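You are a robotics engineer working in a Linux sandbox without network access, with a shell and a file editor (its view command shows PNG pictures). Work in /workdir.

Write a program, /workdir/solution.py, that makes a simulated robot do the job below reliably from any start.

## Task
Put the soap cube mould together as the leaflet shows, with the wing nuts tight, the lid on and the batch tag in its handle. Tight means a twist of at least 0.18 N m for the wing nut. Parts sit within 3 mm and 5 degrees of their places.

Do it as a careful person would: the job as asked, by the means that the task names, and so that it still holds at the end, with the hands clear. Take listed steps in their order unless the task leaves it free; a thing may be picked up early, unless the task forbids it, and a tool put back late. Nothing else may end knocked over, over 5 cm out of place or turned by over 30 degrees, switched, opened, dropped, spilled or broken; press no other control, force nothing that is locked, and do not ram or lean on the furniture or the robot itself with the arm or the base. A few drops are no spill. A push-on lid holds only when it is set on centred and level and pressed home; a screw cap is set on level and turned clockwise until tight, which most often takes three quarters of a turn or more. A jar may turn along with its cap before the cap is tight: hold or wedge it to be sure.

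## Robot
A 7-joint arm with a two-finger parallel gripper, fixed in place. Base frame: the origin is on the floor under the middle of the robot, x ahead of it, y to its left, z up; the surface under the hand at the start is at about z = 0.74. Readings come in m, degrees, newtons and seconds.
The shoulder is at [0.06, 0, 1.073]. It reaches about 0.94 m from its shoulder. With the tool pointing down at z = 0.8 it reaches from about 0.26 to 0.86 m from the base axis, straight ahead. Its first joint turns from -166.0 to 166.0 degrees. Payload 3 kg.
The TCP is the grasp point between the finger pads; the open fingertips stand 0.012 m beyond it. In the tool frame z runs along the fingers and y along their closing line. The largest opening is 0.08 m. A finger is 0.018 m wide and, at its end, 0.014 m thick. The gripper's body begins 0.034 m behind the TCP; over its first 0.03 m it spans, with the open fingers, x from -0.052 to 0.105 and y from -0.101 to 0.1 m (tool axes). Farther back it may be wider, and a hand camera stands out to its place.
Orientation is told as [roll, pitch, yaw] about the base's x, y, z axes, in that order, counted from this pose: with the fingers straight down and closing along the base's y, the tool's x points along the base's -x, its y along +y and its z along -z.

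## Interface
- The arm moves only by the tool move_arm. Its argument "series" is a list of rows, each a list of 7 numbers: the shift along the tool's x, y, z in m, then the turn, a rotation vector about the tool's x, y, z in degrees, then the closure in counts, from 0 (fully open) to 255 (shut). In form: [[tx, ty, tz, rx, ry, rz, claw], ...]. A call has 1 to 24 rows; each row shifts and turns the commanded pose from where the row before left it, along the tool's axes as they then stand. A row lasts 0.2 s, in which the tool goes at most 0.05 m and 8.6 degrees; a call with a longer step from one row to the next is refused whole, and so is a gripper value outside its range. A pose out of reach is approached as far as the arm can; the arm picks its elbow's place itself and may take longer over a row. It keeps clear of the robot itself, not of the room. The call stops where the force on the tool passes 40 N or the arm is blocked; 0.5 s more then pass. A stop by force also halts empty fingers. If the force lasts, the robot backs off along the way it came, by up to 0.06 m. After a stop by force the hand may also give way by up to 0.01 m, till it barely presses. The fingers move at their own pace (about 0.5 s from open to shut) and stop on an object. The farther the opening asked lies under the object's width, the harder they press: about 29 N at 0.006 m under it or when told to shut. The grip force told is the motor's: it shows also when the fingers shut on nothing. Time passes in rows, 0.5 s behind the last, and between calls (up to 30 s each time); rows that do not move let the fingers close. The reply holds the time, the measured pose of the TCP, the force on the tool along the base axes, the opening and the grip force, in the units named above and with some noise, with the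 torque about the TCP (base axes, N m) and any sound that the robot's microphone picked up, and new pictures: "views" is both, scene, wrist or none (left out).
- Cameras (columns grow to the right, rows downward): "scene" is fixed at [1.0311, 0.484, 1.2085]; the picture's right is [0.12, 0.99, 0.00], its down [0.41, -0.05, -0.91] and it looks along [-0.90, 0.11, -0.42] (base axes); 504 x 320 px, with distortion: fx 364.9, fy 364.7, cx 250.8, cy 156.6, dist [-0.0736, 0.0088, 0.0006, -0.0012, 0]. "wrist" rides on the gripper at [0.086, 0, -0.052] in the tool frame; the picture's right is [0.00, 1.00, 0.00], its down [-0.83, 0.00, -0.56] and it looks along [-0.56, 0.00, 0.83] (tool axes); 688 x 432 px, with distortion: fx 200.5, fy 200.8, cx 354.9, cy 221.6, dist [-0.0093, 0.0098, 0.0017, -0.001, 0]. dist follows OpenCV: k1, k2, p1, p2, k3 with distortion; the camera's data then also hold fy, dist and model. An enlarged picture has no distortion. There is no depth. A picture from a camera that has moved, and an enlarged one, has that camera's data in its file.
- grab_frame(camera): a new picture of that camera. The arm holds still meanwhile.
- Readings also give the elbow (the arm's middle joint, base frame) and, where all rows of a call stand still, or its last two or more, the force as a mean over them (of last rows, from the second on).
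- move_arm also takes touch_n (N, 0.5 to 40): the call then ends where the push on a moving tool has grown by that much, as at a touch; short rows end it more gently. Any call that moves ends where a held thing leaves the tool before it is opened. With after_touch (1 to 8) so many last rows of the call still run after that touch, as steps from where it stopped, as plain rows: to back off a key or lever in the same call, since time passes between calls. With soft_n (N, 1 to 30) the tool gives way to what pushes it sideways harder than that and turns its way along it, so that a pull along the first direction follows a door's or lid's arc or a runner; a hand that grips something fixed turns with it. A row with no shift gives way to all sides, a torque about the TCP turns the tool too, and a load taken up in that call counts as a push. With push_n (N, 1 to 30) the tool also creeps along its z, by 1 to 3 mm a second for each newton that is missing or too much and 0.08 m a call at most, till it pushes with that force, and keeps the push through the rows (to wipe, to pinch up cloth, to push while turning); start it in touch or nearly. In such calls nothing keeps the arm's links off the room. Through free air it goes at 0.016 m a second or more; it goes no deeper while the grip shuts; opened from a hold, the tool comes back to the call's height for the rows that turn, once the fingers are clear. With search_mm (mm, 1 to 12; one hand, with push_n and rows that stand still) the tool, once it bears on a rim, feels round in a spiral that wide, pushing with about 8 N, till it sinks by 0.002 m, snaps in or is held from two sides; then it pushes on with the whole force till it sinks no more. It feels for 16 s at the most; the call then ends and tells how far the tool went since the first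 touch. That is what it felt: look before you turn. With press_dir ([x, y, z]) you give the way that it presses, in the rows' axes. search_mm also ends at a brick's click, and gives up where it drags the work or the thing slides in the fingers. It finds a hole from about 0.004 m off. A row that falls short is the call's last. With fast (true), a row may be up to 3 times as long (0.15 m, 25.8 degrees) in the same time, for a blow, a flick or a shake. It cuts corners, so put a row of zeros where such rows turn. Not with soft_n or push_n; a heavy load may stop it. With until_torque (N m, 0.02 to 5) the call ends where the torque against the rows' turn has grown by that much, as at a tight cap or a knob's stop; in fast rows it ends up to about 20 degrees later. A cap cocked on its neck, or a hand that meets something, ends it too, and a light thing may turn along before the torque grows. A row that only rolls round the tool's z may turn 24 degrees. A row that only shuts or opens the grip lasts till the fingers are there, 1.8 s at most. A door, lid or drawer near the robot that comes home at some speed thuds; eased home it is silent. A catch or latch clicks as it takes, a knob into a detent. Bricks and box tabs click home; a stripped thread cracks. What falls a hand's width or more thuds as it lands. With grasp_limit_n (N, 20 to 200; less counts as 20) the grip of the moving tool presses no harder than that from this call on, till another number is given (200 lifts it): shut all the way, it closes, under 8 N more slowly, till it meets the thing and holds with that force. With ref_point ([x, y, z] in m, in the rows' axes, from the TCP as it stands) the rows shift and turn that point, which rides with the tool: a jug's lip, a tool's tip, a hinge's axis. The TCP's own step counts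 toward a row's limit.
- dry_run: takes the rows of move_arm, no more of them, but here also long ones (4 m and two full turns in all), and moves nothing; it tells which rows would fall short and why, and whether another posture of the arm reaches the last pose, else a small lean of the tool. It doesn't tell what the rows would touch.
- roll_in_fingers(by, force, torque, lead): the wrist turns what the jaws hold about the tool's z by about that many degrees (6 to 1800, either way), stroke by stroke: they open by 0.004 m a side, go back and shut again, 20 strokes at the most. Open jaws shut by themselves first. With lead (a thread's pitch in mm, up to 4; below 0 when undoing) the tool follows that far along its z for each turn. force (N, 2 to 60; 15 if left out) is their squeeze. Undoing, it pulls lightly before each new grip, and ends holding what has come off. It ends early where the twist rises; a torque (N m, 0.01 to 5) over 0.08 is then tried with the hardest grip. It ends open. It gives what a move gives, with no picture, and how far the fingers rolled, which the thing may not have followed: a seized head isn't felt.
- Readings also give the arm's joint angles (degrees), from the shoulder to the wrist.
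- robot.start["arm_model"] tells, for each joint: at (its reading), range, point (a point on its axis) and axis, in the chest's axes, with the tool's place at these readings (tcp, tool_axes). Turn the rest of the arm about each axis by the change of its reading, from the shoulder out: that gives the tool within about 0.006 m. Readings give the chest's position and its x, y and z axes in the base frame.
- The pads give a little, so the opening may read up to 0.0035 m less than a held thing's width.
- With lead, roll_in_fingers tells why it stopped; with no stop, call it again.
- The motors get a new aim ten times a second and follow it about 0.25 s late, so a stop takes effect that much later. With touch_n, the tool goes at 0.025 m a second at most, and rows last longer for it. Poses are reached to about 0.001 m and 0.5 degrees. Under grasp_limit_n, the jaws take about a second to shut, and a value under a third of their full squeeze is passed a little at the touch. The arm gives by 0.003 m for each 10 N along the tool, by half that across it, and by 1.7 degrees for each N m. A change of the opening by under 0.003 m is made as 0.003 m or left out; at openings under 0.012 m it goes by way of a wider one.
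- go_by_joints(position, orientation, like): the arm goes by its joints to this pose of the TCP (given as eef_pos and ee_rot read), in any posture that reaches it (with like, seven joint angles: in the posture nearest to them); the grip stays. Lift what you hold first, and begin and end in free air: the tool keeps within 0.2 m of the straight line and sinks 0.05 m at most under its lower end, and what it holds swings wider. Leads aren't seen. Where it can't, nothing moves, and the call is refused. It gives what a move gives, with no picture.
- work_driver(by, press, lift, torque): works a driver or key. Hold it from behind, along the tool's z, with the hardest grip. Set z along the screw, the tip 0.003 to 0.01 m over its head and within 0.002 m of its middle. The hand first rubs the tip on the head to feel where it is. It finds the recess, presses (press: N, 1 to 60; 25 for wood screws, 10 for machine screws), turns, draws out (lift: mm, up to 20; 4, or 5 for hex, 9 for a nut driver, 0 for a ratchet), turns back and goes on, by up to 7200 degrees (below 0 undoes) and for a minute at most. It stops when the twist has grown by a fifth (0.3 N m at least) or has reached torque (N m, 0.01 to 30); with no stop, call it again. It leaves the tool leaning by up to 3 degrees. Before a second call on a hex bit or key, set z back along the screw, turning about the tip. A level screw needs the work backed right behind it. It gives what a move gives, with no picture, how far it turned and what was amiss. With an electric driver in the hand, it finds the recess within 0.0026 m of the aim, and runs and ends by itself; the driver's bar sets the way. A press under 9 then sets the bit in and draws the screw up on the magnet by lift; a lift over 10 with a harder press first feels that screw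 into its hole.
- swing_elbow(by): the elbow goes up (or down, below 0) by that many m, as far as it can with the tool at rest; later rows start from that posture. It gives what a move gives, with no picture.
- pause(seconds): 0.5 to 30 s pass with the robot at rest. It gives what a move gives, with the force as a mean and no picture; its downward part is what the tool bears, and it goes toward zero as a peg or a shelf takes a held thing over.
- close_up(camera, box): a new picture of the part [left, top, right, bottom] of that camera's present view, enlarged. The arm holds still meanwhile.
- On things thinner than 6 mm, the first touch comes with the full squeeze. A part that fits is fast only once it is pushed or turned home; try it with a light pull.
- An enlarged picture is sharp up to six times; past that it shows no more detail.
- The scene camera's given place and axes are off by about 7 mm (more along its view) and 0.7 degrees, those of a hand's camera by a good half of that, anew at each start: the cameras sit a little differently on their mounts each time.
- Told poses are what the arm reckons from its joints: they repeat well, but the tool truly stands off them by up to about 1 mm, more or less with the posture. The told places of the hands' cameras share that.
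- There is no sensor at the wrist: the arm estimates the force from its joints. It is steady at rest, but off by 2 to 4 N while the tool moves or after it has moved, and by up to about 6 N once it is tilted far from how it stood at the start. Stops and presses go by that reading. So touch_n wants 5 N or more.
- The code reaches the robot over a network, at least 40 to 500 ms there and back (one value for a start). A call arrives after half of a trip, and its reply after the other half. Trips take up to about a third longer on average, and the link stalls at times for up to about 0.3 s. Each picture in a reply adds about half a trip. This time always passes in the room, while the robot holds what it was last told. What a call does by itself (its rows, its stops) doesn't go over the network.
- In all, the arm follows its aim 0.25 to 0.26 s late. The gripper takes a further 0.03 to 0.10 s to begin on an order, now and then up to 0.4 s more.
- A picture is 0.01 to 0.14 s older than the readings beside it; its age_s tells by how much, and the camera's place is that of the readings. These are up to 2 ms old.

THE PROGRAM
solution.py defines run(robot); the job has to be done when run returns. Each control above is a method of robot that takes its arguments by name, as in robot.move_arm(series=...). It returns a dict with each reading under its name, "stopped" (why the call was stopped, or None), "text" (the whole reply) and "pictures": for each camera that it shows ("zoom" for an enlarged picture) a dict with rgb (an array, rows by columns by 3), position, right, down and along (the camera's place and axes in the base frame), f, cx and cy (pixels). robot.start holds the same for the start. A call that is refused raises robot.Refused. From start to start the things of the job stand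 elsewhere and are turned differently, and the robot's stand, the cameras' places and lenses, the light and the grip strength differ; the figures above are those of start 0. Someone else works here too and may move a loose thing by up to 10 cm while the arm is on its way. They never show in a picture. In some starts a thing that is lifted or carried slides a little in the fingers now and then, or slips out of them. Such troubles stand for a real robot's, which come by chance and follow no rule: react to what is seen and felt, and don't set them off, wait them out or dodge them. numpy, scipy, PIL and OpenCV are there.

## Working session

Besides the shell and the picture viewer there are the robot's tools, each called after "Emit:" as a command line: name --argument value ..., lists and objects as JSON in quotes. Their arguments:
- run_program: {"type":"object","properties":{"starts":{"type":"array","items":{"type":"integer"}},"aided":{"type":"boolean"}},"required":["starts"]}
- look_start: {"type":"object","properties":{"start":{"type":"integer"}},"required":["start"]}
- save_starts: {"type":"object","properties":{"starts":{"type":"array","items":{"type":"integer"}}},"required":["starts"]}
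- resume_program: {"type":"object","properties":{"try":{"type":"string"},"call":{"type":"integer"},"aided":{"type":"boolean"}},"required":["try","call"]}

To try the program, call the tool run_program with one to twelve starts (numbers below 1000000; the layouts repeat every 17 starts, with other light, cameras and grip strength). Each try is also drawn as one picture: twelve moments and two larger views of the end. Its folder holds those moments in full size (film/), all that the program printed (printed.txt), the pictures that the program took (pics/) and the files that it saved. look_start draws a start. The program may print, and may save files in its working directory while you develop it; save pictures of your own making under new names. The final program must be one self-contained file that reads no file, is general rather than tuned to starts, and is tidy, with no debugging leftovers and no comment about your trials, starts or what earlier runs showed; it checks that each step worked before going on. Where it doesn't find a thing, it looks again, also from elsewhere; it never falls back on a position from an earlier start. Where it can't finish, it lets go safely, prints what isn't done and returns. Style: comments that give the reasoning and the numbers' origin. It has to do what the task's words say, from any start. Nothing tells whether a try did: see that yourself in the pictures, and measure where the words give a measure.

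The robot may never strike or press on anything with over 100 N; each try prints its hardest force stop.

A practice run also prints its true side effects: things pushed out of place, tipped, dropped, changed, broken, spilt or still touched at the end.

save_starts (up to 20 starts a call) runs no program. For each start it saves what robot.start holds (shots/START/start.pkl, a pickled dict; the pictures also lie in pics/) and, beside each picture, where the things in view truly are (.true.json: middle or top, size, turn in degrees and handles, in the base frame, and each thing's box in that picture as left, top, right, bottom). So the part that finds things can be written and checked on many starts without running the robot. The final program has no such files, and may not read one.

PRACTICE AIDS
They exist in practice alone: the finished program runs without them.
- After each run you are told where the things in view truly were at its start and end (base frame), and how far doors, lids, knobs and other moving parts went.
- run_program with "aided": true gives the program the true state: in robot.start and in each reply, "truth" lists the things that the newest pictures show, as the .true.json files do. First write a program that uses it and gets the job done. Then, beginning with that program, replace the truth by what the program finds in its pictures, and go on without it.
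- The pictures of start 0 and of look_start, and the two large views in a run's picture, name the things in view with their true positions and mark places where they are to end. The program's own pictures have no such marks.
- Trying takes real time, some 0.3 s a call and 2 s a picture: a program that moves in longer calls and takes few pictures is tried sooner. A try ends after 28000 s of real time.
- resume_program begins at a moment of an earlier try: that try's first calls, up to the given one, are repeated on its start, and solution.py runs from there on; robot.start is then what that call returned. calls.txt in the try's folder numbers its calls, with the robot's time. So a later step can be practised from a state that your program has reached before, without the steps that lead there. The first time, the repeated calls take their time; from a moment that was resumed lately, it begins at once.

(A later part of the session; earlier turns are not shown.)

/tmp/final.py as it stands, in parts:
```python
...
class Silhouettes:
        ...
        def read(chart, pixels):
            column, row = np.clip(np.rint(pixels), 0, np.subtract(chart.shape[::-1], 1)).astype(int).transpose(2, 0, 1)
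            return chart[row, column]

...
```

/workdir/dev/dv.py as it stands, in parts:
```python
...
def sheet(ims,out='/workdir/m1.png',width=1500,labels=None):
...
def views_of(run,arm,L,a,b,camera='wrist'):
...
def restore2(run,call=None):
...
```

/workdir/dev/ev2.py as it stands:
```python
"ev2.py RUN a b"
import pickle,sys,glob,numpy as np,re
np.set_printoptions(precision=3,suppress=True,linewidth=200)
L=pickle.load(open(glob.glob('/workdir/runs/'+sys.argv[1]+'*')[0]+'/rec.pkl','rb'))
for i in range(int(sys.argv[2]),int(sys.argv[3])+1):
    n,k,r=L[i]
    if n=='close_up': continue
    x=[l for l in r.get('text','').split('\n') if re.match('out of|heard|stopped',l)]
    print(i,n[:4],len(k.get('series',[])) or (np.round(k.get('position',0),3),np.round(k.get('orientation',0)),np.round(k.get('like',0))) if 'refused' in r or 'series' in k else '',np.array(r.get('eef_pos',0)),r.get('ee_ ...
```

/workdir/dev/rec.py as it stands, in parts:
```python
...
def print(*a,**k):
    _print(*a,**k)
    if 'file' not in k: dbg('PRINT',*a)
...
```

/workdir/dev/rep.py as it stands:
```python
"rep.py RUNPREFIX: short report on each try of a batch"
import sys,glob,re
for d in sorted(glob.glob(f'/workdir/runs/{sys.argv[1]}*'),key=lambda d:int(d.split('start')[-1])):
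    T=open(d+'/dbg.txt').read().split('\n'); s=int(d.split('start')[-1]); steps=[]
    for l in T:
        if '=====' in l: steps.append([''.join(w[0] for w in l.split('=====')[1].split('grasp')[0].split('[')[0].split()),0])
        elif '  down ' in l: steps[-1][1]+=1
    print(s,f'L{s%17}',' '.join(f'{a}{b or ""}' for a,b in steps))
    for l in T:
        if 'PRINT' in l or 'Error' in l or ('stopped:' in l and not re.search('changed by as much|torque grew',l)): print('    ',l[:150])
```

```bash
cd /workdir; cp -r src src_066; python3 dev/rep.py 066 | cut -c1-170 | head -70; for d in runs/066*; do echo -n "$(grep -c 'tight True' $d/dbg.txt) "; done; echo; grep -n "measured\|=====\|PRINT\|lifted\|at ground" runs/066_start143/dbg.txt | tail -22 | cut -c1-200
```

```text
143 L7 mr-006 lw2 lw2 sw2 sw loswofTsT
     [144|185]    stopped: stopped in row 5: the held thing left the tool; the commanded pose is  [ 1.3  0.3 -0.1] [-0.08  0.21  0.07] 0.0
     [144|185] PRINT the arm was stopped on its way: stopped in row 5: the held thing left the tool; the commanded pose is now the measured one; looking ag
     [200|401] PRINT the hand finds no room at the short wall; looking again
     [252|617] PRINT the hand finds no room at the short wall; looking again
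     [307|839] PRINT the hand finds no room at the short wall; looking again
     [359|1061] PRINT the hand finds no room at the short wall; looking again
     [414|1263] PRINT the hand finds no room at the short wall; looking again
     [466|1487] PRINT the hand finds no room at the short wall; looking again
     [529|1709] PRINT Stopped: the fingers missed the short wall. Not done: short wall, long divider, long divider, short divider, short divider, short div
     [537|1709] PRINT real s 1371 cpu 302
144 L8 mr-006 lw2 lw2 sw2 sw2 ld2 ld2 sd2 sd2 sd2 sd sd
     [307|239]    stopped: the held thing left the tool; the commanded pose is now the measured o [-3.   0.1 -0.1] [ 0.2  -0.08  0.06] 0.0
     [307|239] PRINT the arm was stopped on its way: the held thing left the tool; the commanded pose is now the measured one; looking again
     [353|354] PRINT the hand finds no room at the short divider; looking again
     [385|424] PRINT the hand finds no room at the short divider; looking again
     [420|491] PRINT the hand finds no room at the short divider; looking again
     [457|557] PRINT the fingers met something beside the short divider; looking again
     [494|623] PRINT the hand finds no room at the short divider; looking again
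     [526|689] PRINT the hand finds no room at the short divider; looking again
     [571|810] PRINT Stopped: the hand finds no room at the short divider. Not done: short divider, clamp bar, clamp bar, wing nut, wing nut, wing nut, win
     [571|810] PRINT real s 1821 cpu 547
155 L2 mr-006 lw3 lw2 sw2 sw2 ld2 ld5 sd2 sd sd2 sd2 sd2 cb1 cb1 n n n n l1 bt2
     [263|229] PRINT the short divider is not where it was; looking again
     [1015|771] PRINT real s 2974 cpu 301
156 L3 mr-006 lw2 lw2 sw2 sw2 ld2 ld2 sd2 sd2 sd2 sd2 cb1 cb1 n n n n l l1 bt2
     [915|690] PRINT the lid is not where it was; looking again
     [998|727] PRINT real s 3303 cpu 305
157 L4 mr-006 lw3 lw3 sw2 sw2 ld2 ld2 sd2 sd2 sd2 sd2 cb1 cb1 n n n n l1 bt2
     [512|391]    stopped: stopped in row 3: the held thing left the tool; the commanded pose is  [ 0.5  0.7 -0.5] [ 0.12  0.22 -0.04] 20.7
     [878|609] PRINT real s 2482 cpu 227
158 L5 mr-006 lw3 lw2 sw2 sw2 ld2 ld2 sd2 sd sd2 sd2 sd2 cb cb1 cb1 n n n n l1 bt2
     [256|223]    stopped: stopped in row 4: the held thing left the tool; the commanded pose is  [ 0.3 -0.7  0.4] [ 0.01 -0.01  0.01] 0.0
     [256|223] PRINT the fingers missed the short divider; looking again
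     [383|332]    stopped: stopped in row 4: the held thing left the tool; the commanded pose is  [-0.7 -1.5  0.4] [ 0.27 -0.05  0.02] 0.0
     [383|332] PRINT the fingers missed the clamp bar; looking again
     [1012|776] PRINT real s 2845 cpu 290
159 L6 mr-006 lw3 lw2 sw2 sw2 ld2 ld2 sd2 sd2 sd2 sd2 cb1 cb1 acb1 n n n n n l1 bt2
     [529|395]    stopped: stopped in row 3: the held thing left the tool; the commanded pose is  [0.2 0.  0.2] [ 0.22 -0.03  0.05] 20.5
     [639|470]    stopped: stopped in row 3: the held thing left the tool; the commanded pose is  [ 0.2 -0.5  0.9] [ 0.12 -0.08  0.05] 20.5
     [771|571] PRINT a wing nut is not where it was; looking again
     [919|681]    stopped: stopped in row 1: the held thing left the tool; the commanded pose is  [-0.4  0.2  0.8] [ 0.09 -0.05 -0.03] 20.5
     [921|681]    stopped: stopped in row 3: the held thing left the tool; the commanded pose is  [-0.1  0.5  0.1] [ 0.    0.02 -0.12] 20.5
     [977|721] PRINT real s 3000 cpu 292
160 L7 mr-006 lw3 lw3 sw2 sw2 ld2 ld2 sd sd2 sd2 sd2 sd2 cb1 cb1 n n n n l1 bt2
     [234|216]    stopped: stopped in row 5: the held thing left the tool; the commanded pose is  [-0.4 -0.5 -0.2] [-0.03  0.09 -0.12] 0.0
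     [234|216] PRINT the arm was stopped on its way: stopped in row 5: the held thing left the tool; the commanded pose is now the measured one; looking ag
     [884|680]    stopped: stopped in row 4: the held thing left the tool; the commanded pose is  [-2.   0.1  0.7] [ 0.18 -0.4   0.48] 19.9
     [943|720] PRINT real s 2688 cpu 258
161 L8 mr-006 lw3 lw2 sw2 sw2 ld2 ld2 sd2 sd2 sd2 sd2 cb1 cb1 n n n n n n n l1 bt2
     [783|591] PRINT the fingers missed the wing nut; looking again
     [826|650] PRINT the fingers missed the wing nut; looking again
     [882|709]    stopped: a row fell short [ 1.9  0.8 -0.1] [-0.28  0.45  0.19] 14.5
     [882|709] PRINT the arm was stopped on its way: a row fell short; looking again
     [1086|859] PRINT real s 3402 cpu 428
162 L9 mr-006 lw2 lw3 sw2 sw2 ld2 ld2 sd2 sd2 sd2 sd2 cb1 cb1 n n n n n l1 bt2
     [517|414] PRINT a wing nut is not where it was; looking again
     [949|739] PRINT real s 2900 cpu 291
163 L10 mr-006 lw2 lw2 sw2 sw2 ld2 ld2 sd2 sd2 sd2 sd2 cb1 acb1 cb1 acb1 n n n n l1 bt2
     [882|602]    stopped: stopped in row 1: the held thing left the tool; the commanded pose is  [-2.4 -0.2  1.2] [ 0.13 -0.07  0.08] 16.3
     [940|642] PRINT real s 2845 cpu 258
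164 L11 mr-006 lw3 lw2 sw2 sw2 ld2 ld2 sd2 sd2 sd2 sd2 cb1 cb1 n n n n l1 bt2
     [686|491]    stopped: stopped in row 1: the held thing left the tool; the commanded pose is  [-0.8  0.2  0. ] [ 0.02 -0.04  0.03] 21.2
     [688|491]    stopped: stopped in row 3: the held thing left the tool; the commanded pose is  [-1.1 -1.1 -0.4] [ 0.27 -0.12 -0.11] 21.2
     [863|607] PRINT real s 2619 cpu 232
0 0 4 4 4 4 4 4 4 4 4 4 
102:[307|839]   measured short wall near [145.22 728.21 769.07] at [107.73 816.21 764.41] tilt 120.68 yaw -179.63 fallen True 0.92
104:[307|839] PRINT the hand finds no room at the short wall; looking again
114:[339|947]   measured short wall near [ 49.26 477.82 748.21] at [ -7.58 474.74 759.51] tilt 81.14 yaw -178.19 fallen True 0.56
116:[349|1008]   measured short wall near [234.98 476.28 752.47] at [221.23 474.8  753.25] tilt 90.52 yaw 179.89 fallen True 0.5
118:[359|1061]   measured short wall near [144.91 728.3  769.07] at [110.94 813.68 769.11] tilt 59.31 yaw 2.85 fallen True 0.91
120:[359|1061] PRINT the hand finds no room at the short wall; looking again
130:[394|1161]   measured short wall near [ 34.22 479.28 749.35] at [ -6.62 475.4  751.14] tilt 99.94 yaw 0.41 fallen True 0.52
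132:[404|1210]   measured short wall near [234.95 475.6  751.71] at [217.26 475.27 747.61] tilt 94.76 yaw -0.15 fallen True 0.45
134:[414|1263]   measured short wall near [145.   728.31 769.07] at [152.7  812.59 767.95] tilt 85.91 yaw 178.48 fallen True 0.75
136:[414|1263] PRINT the hand finds no room at the short wall; looking again
146:[446|1371]   measured short wall near [ 48.34 477.64 748.24] at [-22.48 474.31 760.89] tilt 99.02 yaw 1.91 fallen True 0.57
148:[456|1434]   measured short wall near [234.75 475.51 751.01] at [217.6  475.28 747.7 ] tilt 94.89 yaw -0.19 fallen True 0.46
150:[466|1487]   measured short wall near [145.03 728.35 769.07] at [110.58 813.47 769.44] tilt 120.9 yaw 3.26 fallen True 0.91
152:[466|1487] PRINT the hand finds no room at the short wall; looking again
161:[501|1591]   measured short wall near [ 26.05 480.12 751.29] at [ 50.97 475.49 748.38] tilt 99.59 yaw -0.2 fallen True 0.61
163:[511|1656]   measured short wall near [234.68 475.8  751.7 ] at [217.89 471.13 756.58] tilt 111.13 yaw 179.88 fallen True 0.43
165:[521|1709]   measured short wall near [145.05 727.99 769.07] at [111.18 814.05 772.37] tilt 123.53 yaw 2.75 fallen True 0.53
167:[521|1709] ===== lay out short wall on face True stays True grasp 21 0 0 16.1 yaw 180
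169:[527|1709]   at ground [-0.04 -0.3   2.13 -0.09 -0.04  0.01] [ 2.  -1.7  2.1]
170:[529|1709]   lifted 0.6 [ 1.4 -1.1  2.5] [0.07 0.15 0.14]
172:[529|1709] PRINT Stopped: the fingers missed the short wall. Not done: short wall, long divider, long divider, short divider, short divider, short divider, short divider, clamp bar, clamp bar, win
174:[537|1709] PRINT real s 1371 cpu 302
```

```bash
cd /workdir && cat src/f_plan.py; cat dev/dv.py; ls runs/066_start143/pics | tail -4
```

```text
# ------------------------------------------------------------------------------- seats and grasps

BOTH_WAYS = (np.eye(4), turn('z', 180))


class Seat:
    """Where a part belongs on the base (mm, degrees), the kind of part that guides it there, and the
    height at which it meets that guide. A part without grooves may go in either way round."""

    def __init__(self, shape, position, yaw, guide, entry, either_way=False):
        self.shape, self.guide, self.entry = shape, guide, (entry - position[2]) * MM
        self.place = standing(np.array(position) * MM, yaw)
        # The studs have a ledge 12 mm under their tips. At `past` a part has passed all that can catch it.
        self.ledge = self.entry - 0.012 if shape in (LONG_WALL, BAR) else np.inf
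        self.past = self.entry - (0.017 if guide is BASE else 0.008)
        self.ways = BOTH_WAYS if either_way else BOTH_WAYS[:1]
        self.ends = np.outer((-0.5, 0.5), (shape.size[0], 0, 0))

    def height_of(self, place):
        """How far the higher end of a part at this place in the base's frame is over the seat."""
        return apply(inv(self.place) @ place, self.ends)[:, 2].max()


LID_LEVEL = LINER + DIVIDER_HEIGHT  # its ribs rest on the dividers
# The leaflet's steps. Of a pair the far one goes first. The short walls aim 0.3 mm inward, at the lead-in.
WALLS_AND_DIVIDERS = [
    *(Seat(LONG_WALL, (0, side * STUD_Y, 0), 90 - 90 * side, BASE, STUD_TOP) for side in (1, -1)),
    *(Seat(SHORT_WALL, (side * (END_GROOVE_X - 0.3), 0, 0), -90 * side, LONG_WALL, WALL_HEIGHT) for side in (1, -1)),
    *(Seat(LONG_DIVIDER, (0, y, LINER), 0, SHORT_WALL, WALL_HEIGHT, True) for y in CROSS_Y[::-1]),
    *(Seat(SHORT_DIVIDER, (x, 0, LINER), 90, LONG_WALL, WALL_HEIGHT, True) for x in CROSS_X)]
BARS = [Seat(BAR, (side * STUD_X, 0, WALL_HEIGHT), 90, BASE, STUD_TOP, True) for side in (1, -1)]
NUTS = [Seat(NUT, (i * STUD_X, j * STUD_Y, WALL_HEIGHT + BAR_HEIGHT), 0, BASE, STUD_TOP)
        for i, j in ((1, 1), (-1, -1), (-1, 1), (1, -1))]
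LID_AND_TAG = [Seat(LID, (0, 0, LID_LEVEL), 0, BASE, WALL_HEIGHT + BAR_HEIGHT, True),
               Seat(TAG, (0, 0, LID_LEVEL + LID_HEIGHT - SLOT_DEPTH), 0, LID, LID_LEVEL + LID_HEIGHT, True)]

# How a part is held (mm): the width between the pads, the TCP's height over the part's foot, how far off the middle
# the grasp may be, how much higher, and by how many degrees rolled over.
Hold = collections.namedtuple('Hold', 'width height along highers rolls', defaults=((0, 4), range(-18, 19, 2)))
# The pads lie 14 to 18 mm deep. A bar is thinner, so the fingers go past its foot where there is room.
HOLDS = {LONG_WALL: Hold(20, 45, 30), SHORT_WALL: Hold(11.7, 46, 45), LONG_DIVIDER: Hold(3, 42, 80),
         SHORT_DIVIDER: Hold(3, 42, 40), LID: Hold(19, 30, 30), TAG: Hold(2.2, 48, 20),
         BAR: Hold(35.8, 6.8, 60, (0, 3.5, 7, 8.2, 9.5, 11), (0,))}
RACK_LEAN = 12  # the slots are 5.7 mm wide and 12 mm deep


class Grasp:
    """The tool on a part: `along` it from its middle, the camera at one end or the other, pitched about
    the closing line. For more reach it may come rolled over; the part then lines up with the pads.
    For more room under the hand it may grip `higher` than is usual."""

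    def __init__(self, hold, along, end, pitch, roll, higher):
        self.along, self.end, self.pitch, self.roll = along * MM, end, pitch, roll
        self.width, self.height = hold.width * MM, (hold.height + higher) * MM
        self.opening = self.width + 11 * MM
        self.awkwardness = (along / 40) ** 2 + (pitch / 9) ** 2 + (roll / 3) ** 2 + higher
        self.flat = hold.width > hold.height

    @property
    def tool(self):
        """The tool in the frame of the part that it holds."""
        return shift(self.along, 0, self.height) @ turn('y', self.pitch) @ turn('z', self.end) @ DOWN

    def at(self, part):
        """The tool's pose for taking the part."""
        if self.flat:
            # Rolled over, the hand goes deeper, till its upper finger is down at the part too.
            deeper = self.width / 2 * np.sin(np.radians(abs(self.roll)))
            return part.place @ turn('x', self.roll) @ shift(z=-deeper) @ self.tool
        # A plate in its rack leans with the tool, about the middle of the slot.
        lean = np.clip(self.roll, -RACK_LEAN, RACK_LEAN) if part.shape in RACKS and not part.fallen else 0
        leaning = part.place @ shift(z=4 * MM) @ turn('x', lean) @ shift(z=self.height - 4 * MM)
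        return leaning @ turn('x', self.roll - lean) @ shift(z=-self.height) @ self.tool


@functools.lru_cache
def grasps_for(hold):
    grid = itertools.product(np.linspace(-1, 1, 11) * hold.along, (0, 180), range(-28, 29, 4), hold.rolls, hold.highers)
    return [Grasp(hold, *choice) for choice in grid]


def hand_clear(tool, opening, parts, margin=1.5 * MM):
    """Whether the hand keeps off these parts; the wrist too, if the hand leans enough to bring that down."""
    hand = Part(draw_hand(round(opening / MM)), tool)
    near = (part for part in parts if distance(part.place, tool) < 0.16 + part.shape.radii[2])
    return (all(hand.gap_to([part]) > margin for part in near)
            and (not 28 < tilt_of(tool @ DOWN) < 70 or Part(WRIST, tool).gap_to(parts) > 0))


def grasps_on(arm, part, hold, around):
    """The grasps on a part that the arm reaches with the hand clear of the parts around, the plainest first."""
    # With the camera at one end the last joint may be near its stop, which leaves it no room to go on.
    cramped = {end: max(0, 30 - arm.wrist_room(part.place @ turn('z', end) @ DOWN)) for end in (0, 180)}
    for grasp in sorted(grasps_for(hold), key=lambda grasp: grasp.awkwardness + cramped[grasp.end] / 5):
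        tool = grasp.at(part)
        if (arm.spare_reach(tool) > 0 and hand_clear(tool, grasp.opening, around)
                and hand_clear(tool, grasp.width, around, MM) and arm.reaches(tool)):
            yield grasp


def plan(arm, part, hold, target, ways, entry, around):
    """The plainest grasp that also serves at the target, with the way round that the part goes there; or None."""
    # Of two ways round, the one with the smaller swing keeps the part's ends off the surroundings.
    ways = sorted(ways, key=lambda way: abs(wrap(yaw_of(target @ way) - yaw_of(part.place))))
    for grasp, way in ((grasp, way) for grasp in grasps_on(arm, part, hold, around) for way in ways):
        tool = target @ way @ grasp.tool
        if (arm.reaches(tool) and arm.reaches(raised(tool, entry + 5 * MM))
                and hand_clear(tool, grasp.opening, around, MM)):
            return grasp, way
    return None


# All the quarter turns of a box, except those that only swap its sides.
QUARTER_TURNS = [pose(rotation=matrix) for matrix in Rotation.create_group('O').as_matrix().round()
                 if matrix[:, 1].sum() > 0]


def boxes_of(part):
    """The part as a plain box that stands on one of its lower faces and fits between the jaws, the most level first.

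    Yields the quarter turn from the part's axes to the box's, the box, and how to hold it.
    """
    middle = part.place @ part.shape.middle
    for quarter in sorted(QUARTER_TURNS, key=lambda quarter: -(middle @ quarter)[2, 2]):
        length, width, height = np.abs(part.shape.size / MM @ quarter[:3, :3])
        if (middle @ quarter)[2, 2] < 0.5:
            return
        if part.shape is LID and np.array_equal(quarter, np.eye(4)):
            yield quarter, part, HOLDS[LID]
        elif width < 60:
            foot = middle @ quarter @ shift(z=-height / 2 * MM)
            box = Part(draw_plain(part.shape.name, (length, width, height)), foot, fallen=True)
            # The fingers are planned to end 2.3 mm over its foot, and feel their way on. Any higher over a plate's
            # edge, one may ride up on it and wedge. Rolled by 16 degrees, the other edge is at the pad's upper end.
            highers = (0,) if height < 5 else (0, 1.5, 3)
            yield quarter, box, Hold(width, max(height - 3, 14.6), max(length / 2 - 12, 0), highers, range(-16, 17, 2))


def levelled(box, grounds, obstacles):
    """The box laid level on the lowest of these grounds to which it can sink; None if it would have to climb."""
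    middle = box.middle()
    lying = (Part(box.shape, standing((*middle[:2], level), yaw_of(box.place)), fallen=True)
             for level in sorted(grounds, reverse=True) if level < middle[2] + 0.005)
    return [None, *itertools.takewhile(lambda box: box.gap_to(obstacles) > -0.7 * MM, lying)][-1]


def is_borne(box, obstacles):
    """Whether a level box has something under it at least 3 mm to each side of its middle."""
    grid = itertools.product(np.linspace(-0.5, 0.5, 45), np.linspace(-0.5, 0.5, 23), [0])
    foot = np.array(list(grid)) * box.shape.size
    borne = foot[np.min([other.gaps(apply(raised(box.place, -1.5 * MM), foot)) for other in obstacles], axis=0) < 0]
    return all(np.any(borne @ turn('z', way)[:3, 0] > 3 * MM) for way in range(0, 360, 15))
import sys,pickle,glob,json,time,os
for f in sorted(glob.glob('/workdir/src/*.py')): exec(compile(open(f).read(),f,'exec'))
from PIL import Image, ImageDraw
np.set_printoptions(precision=2,suppress=True,linewidth=170)
MT=pose((.086,-.0016,-.0518),Rotation.from_matrix(np.array([[0,1,0],[-.827,0,-.5622],[-.5622,0,.827]]).T).as_matrix())
def overlay(view,things,others=(),scale=2,crop=False,hand=False,gain=1.):
    im=cv2.resize(np.clip(view.rgb*gain,0,255).astype(np.uint8),None,fx=scale,fy=scale,interpolation=cv2.INTER_CUBIC)
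    if hand and len(view.hand):
        u,v=np.meshgrid(np.arange(0,view.extent[0],4),np.arange(0,view.extent[1],4)); uv=np.c_[u.ravel(),v.ravel()]
        P=apply(view.camera,np.c_[(uv-view.centre)/view.focal,np.ones(len(uv))])
        for q in uv[view.hidden(P,view.hand)]: cv2.circle(im,tuple(int(a) for a in (q+.5)*scale),1,(255,0,255),-1)
    e=Edges(view,things,others,.001) if things else None
    if e is not None and len(e.points):
        g,w=e.match(np.zeros(len(e.points)),np.hypot(1,.4*MM/e.pixel_size))
        for p,n,ww in zip(e.pixels,e.normals,w):
            t=np.array([n[1],-n[0]])*2.5/scale; a=((p-t+.5)*scale-.5)*16; b=((p+t+.5)*scale-.5)*16
            cv2.line(im,tuple(int(x) for x in a),tuple(int(x) for x in b),(0,255,0) if ww>.5 else (255,255,0) if ww>.15 else (255,0,0),1,cv2.LINE_AA,4)
        if crop:
            lo=np.maximum((e.pixels.min(0)-15)*scale,0).astype(int); hi=((e.pixels.max(0)+15)*scale).astype(int); im=im[lo[1]:hi[1],lo[0]:hi[0]]
    return im
def sheet(ims,out='/workdir/m1.png',width=1500,labels=None):
    x=y=h=0; pos=[]
    for i in ims:
        if x+i.shape[1]>width and x>0: x=0;y+=h+3;h=0
        pos.append((x,y)); x+=i.shape[1]+3; h=max(h,i.shape[0])
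    W=Image.new('RGB',(max(p[0]+i.shape[1] for p,i in zip(pos,ims)),y+h)); d=ImageDraw.Draw(W)
    for k,(p,i) in enumerate(zip(pos,ims)):
        W.paste(Image.fromarray(np.ascontiguousarray(i).astype(np.uint8)),p)
        if labels: d.text((p[0]+2,p[1]+2),str(labels[k]),fill=(255,255,0))
    W.save(out)
def mmdeg(step): return np.array(step)*[1e3,1e3,1e3,1,1,1]
def dbg(*a): print(*a)
def load(run,idx):
    "picture dict of call idx in a run folder"
    f=glob.glob(f'/workdir/runs/{run}/pics/{idx:03d}_*.json')[-1]; d=json.load(open(f)); d['rgb']=np.array(Image.open(f[:-5]+'.png').convert('RGB')); return d
def zooms(run): return [int(os.path.basename(f)[:3]) for f in sorted(glob.glob(f'/workdir/runs/{run}/pics/*_zoom.json'))]
def pics(run): return [int(os.path.basename(f)[:3]) for f in sorted(glob.glob(f'/workdir/runs/{run}/pics/*.json'))]
SHN={s.name:s for s in (BASE,LONG_WALL,SHORT_WALL,LONG_DIVIDER,SHORT_DIVIDER,BAR,LID,TAG,NUT)}
def rundir(run): return sorted(glob.glob(f'/workdir/runs/{run}*'))[0]
def nth(run,k):
    f=sorted(glob.glob(rundir(run)+'/pics/*_zoom.json'),key=lambda f:int(os.path.basename(f).split('_')[0]))[k]; d=json.load(open(f)); d['rgb']=np.array(Image.open(f[:-5]+'.png').convert('RGB')); return d
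def fits(run): return pickle.load(open(rundir(run)+'/fits.pkl','rb'))
def refit(run,k):
    "views, freedoms, others of a recorded fit"
    f=fits(run)[k]; P=[Part(SHN[n],p) for n,p in f['parts']]; V=[View(nth(run,o),c,t,op) for o,c,t,op in f['views']]
    return V,[Freedom([P[i] for i in idx],sp,se,pv,None if v is None else V[v]) for idx,sp,se,pv,v,_ in f['freedoms']],[Part(SHN[n],p) for n,p in f['others']]
def show_fit(fit,scale=1.5,gain=1.2,crop=False):
    return [overlay(v,[Part(p.shape,fit.place_of(p,v)) for p in fit.parts],fit.others,scale=scale,gain=gain,crop=crop) for v in fit.views]
SURVEY={s:(f'013_start{s}' if s in (1,2,5,6,7) else f'014_start{s}') for s in range(17)}
def survey(s):
    run=SURVEY[s]; d=pickle.load(open(rundir(run)+'/survey.pkl','rb'))
    d['views']=[View(nth(run,o),c,t,op) for o,t,c,op in d['views']]; return d
SH={'long mould wall':LONG_WALL,'short mould wall':SHORT_WALL,'long divider':LONG_DIVIDER,'short divider':SHORT_DIVIDER,'clamp bar':BAR,'mould lid':LID,'batch tag':TAG,'wing nut':NUT}
def true_parts(s):
    th={}
    for t in survey_truth(s): th[(t['name'],tuple(t['centre']))]=t
    for c in ('scene','wrist'):
        for t in json.load(open(f'/workdir/shots/{s}/pics/000_{c}.true.json'))['things']: th[(t['name'],tuple(t['centre']))]=t
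    out=[]
    for t in th.values():
        if t['name'] in SH:
            sh=SH[t['name']]; p=Part(sh,standing(np.array(t['centre'])-(0,0,sh.size[2]/2),t['yaw']-(90 if sh is BAR else 0))); p.t=t
            if not any(q.shape is sh and distance(q.place,p.place)<.003 for q in out): out.append(p)
    return out
def survey_truth(s): return pickle.load(open(rundir(SURVEY[s])+'/survey.pkl','rb'))['truth']
class _R: pass
def restore(run,call):
    "arm, bench (as saved at that call) and the call log"
    d=rundir(run); L=pickle.load(open(d+'/rec.pkl','rb')); r=_R(); r.start=L[0][2]
    for p,sh in zip(('wrist','scene'),((432,688,3),(320,504,3))): r.start['pictures'][p]['rgb']=np.zeros(sh)
    arm=Arm(r); s=pickle.loads(pickle.load(open(d+'/states.pkl','rb'))[call]); arm.mount,arm.room_camera=s['mount'],s['room']
    bench=Bench(arm); bench.base=s['base']; bench.mat=raised(s['base'],-.02); bench.white=s['white']; bench.built=[Part(SHN[n],p,q) for n,p,q in s['built']]; bench.loose=[Part(SHN[n],p) for n,p in s['loose']]
    return arm,bench,L
def views_of(run,arm,L,a,b,camera='wrist'):
    out=[]; w=.08
    for i,(n,k,r) in enumerate(L[:b+1]):
        w=r.get('gripper_width',w)
        if i>=a and n=='close_up' and k['camera']==camera:
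            p=nth(run,r['pictures']['zoom']['ordinal'])
            if camera=='wrist': t=told_camera(p)@inv(arm.told_mount); out.append(View(p,t@arm.mount,t,w))
            else: out.append(View(p,arm.room_camera))
    return out

def add_fixtures(run,arm,bench,L):
    S=pickle.load(open(rundir(run)+'/states.pkl','rb')); k=min(S); s=pickle.loads(S[k]); V=views_of(run,arm,L,0,k)
    if len(V)>40 or not s['built']==[]: pass
    V=[v for v in V if abs(tilt_of(v.tool@DOWN)-20)<1 and v.eye[2]>1.09][-5:] if not s['built'] else V
    floor=raised(s['base'],-.02); bench.mat=floor
    mat,bench.table=find_mat_and_table(V,floor@FIELD_MIDDLE,FIELD,bench.white); bench.fixtures=[mat,bench.table]
    for n,p in s['loose']:
        sh=SHN[n]; foot=raised(p,floor[2,3]-p[2,3])
        if sh in RACKS: bench.fixtures.append(Part(RACKS[sh],foot))
        elif sh is BAR: bench.fixtures+=[Part(BAR_REST,foot@shift(x)) for x in (-.04,.04)]
def restore2(run,call=None):
    "with the saved fixtures; call = last state at or before it"
    S=pickle.load(open(rundir(run)+'/states.pkl','rb')); k=max(c for c in S if call is None or c<=call); arm,bench,L=restore(run,k); s=pickle.loads(S[k])
    for p,f in zip(bench.loose,s['fallen']): p.fallen=f
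    for n,size,p in s['fixtures']:
        sh=TABLE_SLAB if n=='table' else BAR_REST if n=='rest' else next(r for r in RACKS.values() if abs(r.size[0]-size[0])<.001) if n=='rack' else draw_plain(n,size/MM,25)
        bench.fixtures.append(Part(sh,p))
    bench.table=bench.fixtures[1]
    return arm,bench,L
570_zoom.json
570_zoom.png
574_zoom.json
574_zoom.png
```

```bash
cd /workdir && grep -n "measured\|=====\|PRINT\|lifted\|at ground\|survey" runs/066_start143/dbg.txt | sed -n 9,26p | cut -c1-200; grep -n "measured\|=====\|PRINT\|lifted\|at ground" runs/066_start144/dbg.txt | tail -19 | cut -c1-200; python3 dev/ev2.py 066_start143 140 146; python3 dev/ev2.py 066_start144 303 309; cat > dev/t79.py <<'E'
exec(open('/workdir/dev/dv.py').read())
ims=[]
for run,a,b in (('066_start143',146,200),('066_start144',309,353)):
    arm,bench,L=restore2(run)
    V=views_of(run,arm,L,a,b)
    print(len(V))
    ims+=[v.rgb for v in (V[-3:] if '144' in run else [V[0],V[6],V[-1]])]
sheet(ims,width=1400)
E
python3 dev/t79.py
```

```text
40:[116|175]   lifted 11.2 [ 1.2  1.2 -0.1] [-0.13  0.11 -0.02]
52:[134|183] ===== short wall grasp -9 0 0 46.0 yaw 88 way 0.0  t 236.9
54:[143|185]   lifted 11.2 [ 0.4  1.6 -1.3] [-0.09  0.   -0.04]
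56:[144|185] PRINT the arm was stopped on its way: stopped in row 5: the held thing left the tool; the commanded pose is now the measured one; looking again
66:[180|291]   measured short wall near [ 42.49 479.92 750.64] at [-11.4  475.39 750.06] tilt 99.12 yaw 0.17 fallen True 0.5
68:[190|348]   measured short wall near [234.16 476.24 751.9 ] at [212.96 470.56 760.38] tilt 113.48 yaw 179.72 fallen True 0.43
70:[200|401]   measured short wall near [145.09 728.23 769.07] at [138.05 816.95 761.41] tilt 59.2 yaw -4.52 fallen True 0.91
71:[200|401] survey 6 views, missing ['wing nut']
72:[200|401] PRINT the hand finds no room at the short wall; looking again
82:[232|505]   measured short wall near [ 40.75 479.17 749.8 ] at [-17.59 475.27 748.9 ] tilt 99.05 yaw 0.05 fallen True 0.51
84:[242|564]   measured short wall near [233.79 475.85 751.75] at [212.67 470.61 761.69] tilt 113.08 yaw 179.8 fallen True 0.43
86:[252|617]   measured short wall near [145.02 728.17 769.07] at [110.08 818.56 760.86] tilt 59.26 yaw -1.52 fallen True 0.9
87:[252|617] survey 5 views, missing ['wing nut']
88:[252|617] PRINT the hand finds no room at the short wall; looking again
98:[287|721]   measured short wall near [ 43.3  479.48 749.69] at [-16.63 475.67 748.54] tilt 99.32 yaw 0.12 fallen True 0.5
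100:[297|772]   measured short wall near [236.41 475.58 750.76] at [217.8  475.38 747.51] tilt 95.31 yaw -0.1 fallen True 0.47
102:[307|839]   measured short wall near [145.22 728.21 769.07] at [107.73 816.21 764.41] tilt 120.68 yaw -179.63 fallen True 0.92
103:[307|839] survey 6 views, missing ['wing nut']
140:[307|239] PRINT the arm was stopped on its way: the held thing left the tool; the commanded pose is now the measured one; looking again
150:[343|305]   measured short divider near [375.69 742.14 769.37] at [234.99 700.07 792.22] tilt 9.91 yaw -81.29 fallen True 0.61
152:[353|354]   measured short divider near [108.54 694.42 791.2 ] at [238.43 713.9  793.88] tilt 25.33 yaw 98.69 fallen True 0.73
154:[353|354] PRINT the hand finds no room at the short divider; looking again
164:[385|424]   measured short divider near [ 82.08 712.82 804.18] at [241.12 700.55 795.32] tilt 151.42 yaw 98.45 fallen True 0.72
166:[385|424] PRINT the hand finds no room at the short divider; looking again
176:[420|491]   measured short divider near [ 83.08 693.17 796.2 ] at [271.04 648.13 781.43] tilt 143.87 yaw -100.25 fallen True 0.73
178:[420|491] PRINT the hand finds no room at the short divider; looking again
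188:[452|557]   measured short divider near [335.37 733.43 794.69] at [233.77 700.66 792.28] tilt 6.8 yaw 98.76 fallen True 0.92
190:[452|557] ===== short divider grasp -32 8 8 46.0 yaw 99 way 0.0 fallen t 781.7
192:[457|557] PRINT the fingers met something beside the short divider; looking again
202:[494|623]   measured short divider near [369.08 742.64 768.05] at [233.55 700.65 791.96] tilt 6.55 yaw -81.28 fallen True 0.9
204:[494|623] PRINT the hand finds no room at the short divider; looking again
214:[526|689]   measured short divider near [359.63 780.93 775.26] at [233.51 700.73 791.96] tilt 6.61 yaw 98.76 fallen True 0.88
216:[526|689] PRINT the hand finds no room at the short divider; looking again
226:[561|761]   measured short divider near [ 78.95 733.37 802.33] at [257.34 652.45 809.72] tilt 123.81 yaw -118.7 fallen True 0.58
228:[571|810]   measured short divider near [369.33 735.49 782.97] at [233.66 700.76 792.  ] tilt 6.56 yaw 98.74 fallen True 0.89
231:[571|810] PRINT Stopped: the hand finds no room at the short divider. Not done: short divider, clamp bar, clamp bar, wing nut, wing nut, wing nut, wing nut, lid, batch tag.
232:[571|810] PRINT real s 1821 cpu 547
140 move 4 [0.542 0.639 0.821] [-0.1, -0.1, 87.4] [ 53.  71.   0.  41.  -1.  67. -34.] 
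141 move 6 [0.541 0.639 0.796] [-0.1, -0.1, 87.4] [ 53.  74.   1.  39.  -1.  66. -34.] 
142 move 1 [0.541 0.639 0.796] [-0.1, -0.1, 87.9] [ 53.  74.   1.  39.  -1.  66. -35.] 
143 move 4 [0.541 0.639 0.821] [-0.1, 0.0, 87.9] [ 53.  71.   1.  42.  -1.  67. -35.] 
144 move 5 [0.541 0.639 0.95 ] [-0.1, 0.0, 87.9] [ 52.  63.   1.  38.  -1.  80. -34.]  heard: thud stopped in row 5: the held thing left the tool; the commanded pose is now the measured one
145 move 1 [0.541 0.639 0.95 ] [-0.1, 0.0, 87.9] [ 52.  63.   1.  38.  -1.  80. -34.] 
146 go_b  [0.135 0.685 1.087] [-0.4, 19.9, 87.4] [ 82.  51.   5.  36.  -5. 113.  -2.] 
303 move 7 [0.408 0.642 0.792] [0.0, 0.0, 90.0] [ 61.  53.   1.  79.  -1.  48. -28.] 
304 move 1 [0.408 0.642 0.792] [0.0, 0.0, 90.0] [ 61.  53.   1.  79.  -1.  48. -28.] 
305 move 4 [0.408 0.642 0.817] [0.0, 0.0, 90.0] [ 60.  51.   1.  80.  -1.  50. -28.] 
306 move 5 [0.408 0.642 0.949] [0.0, 0.1, 90.0] [ 61.  40.   1.  78.  -0.  62. -28.] 
307 go_b  [0.201 0.703 0.951] [-0.3, 0.0, 90.3] [ 79.  37.  -0.  83.   0.  60. -12.]  heard: thud stopped: the held thing left the tool; the commanded pose is now the measured one
308 move 1 [0.209 0.702 0.95 ] [-0.5, 0.0, 89.7] [ 79.  37.  -1.  83.   0.  60. -12.] 
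309 go_b  [0.101 0.686 1.09 ] [0.0, 20.0, 90.3] [ 86.  50.   1.  36.  -2. 113.  -3.] 
17
14
```

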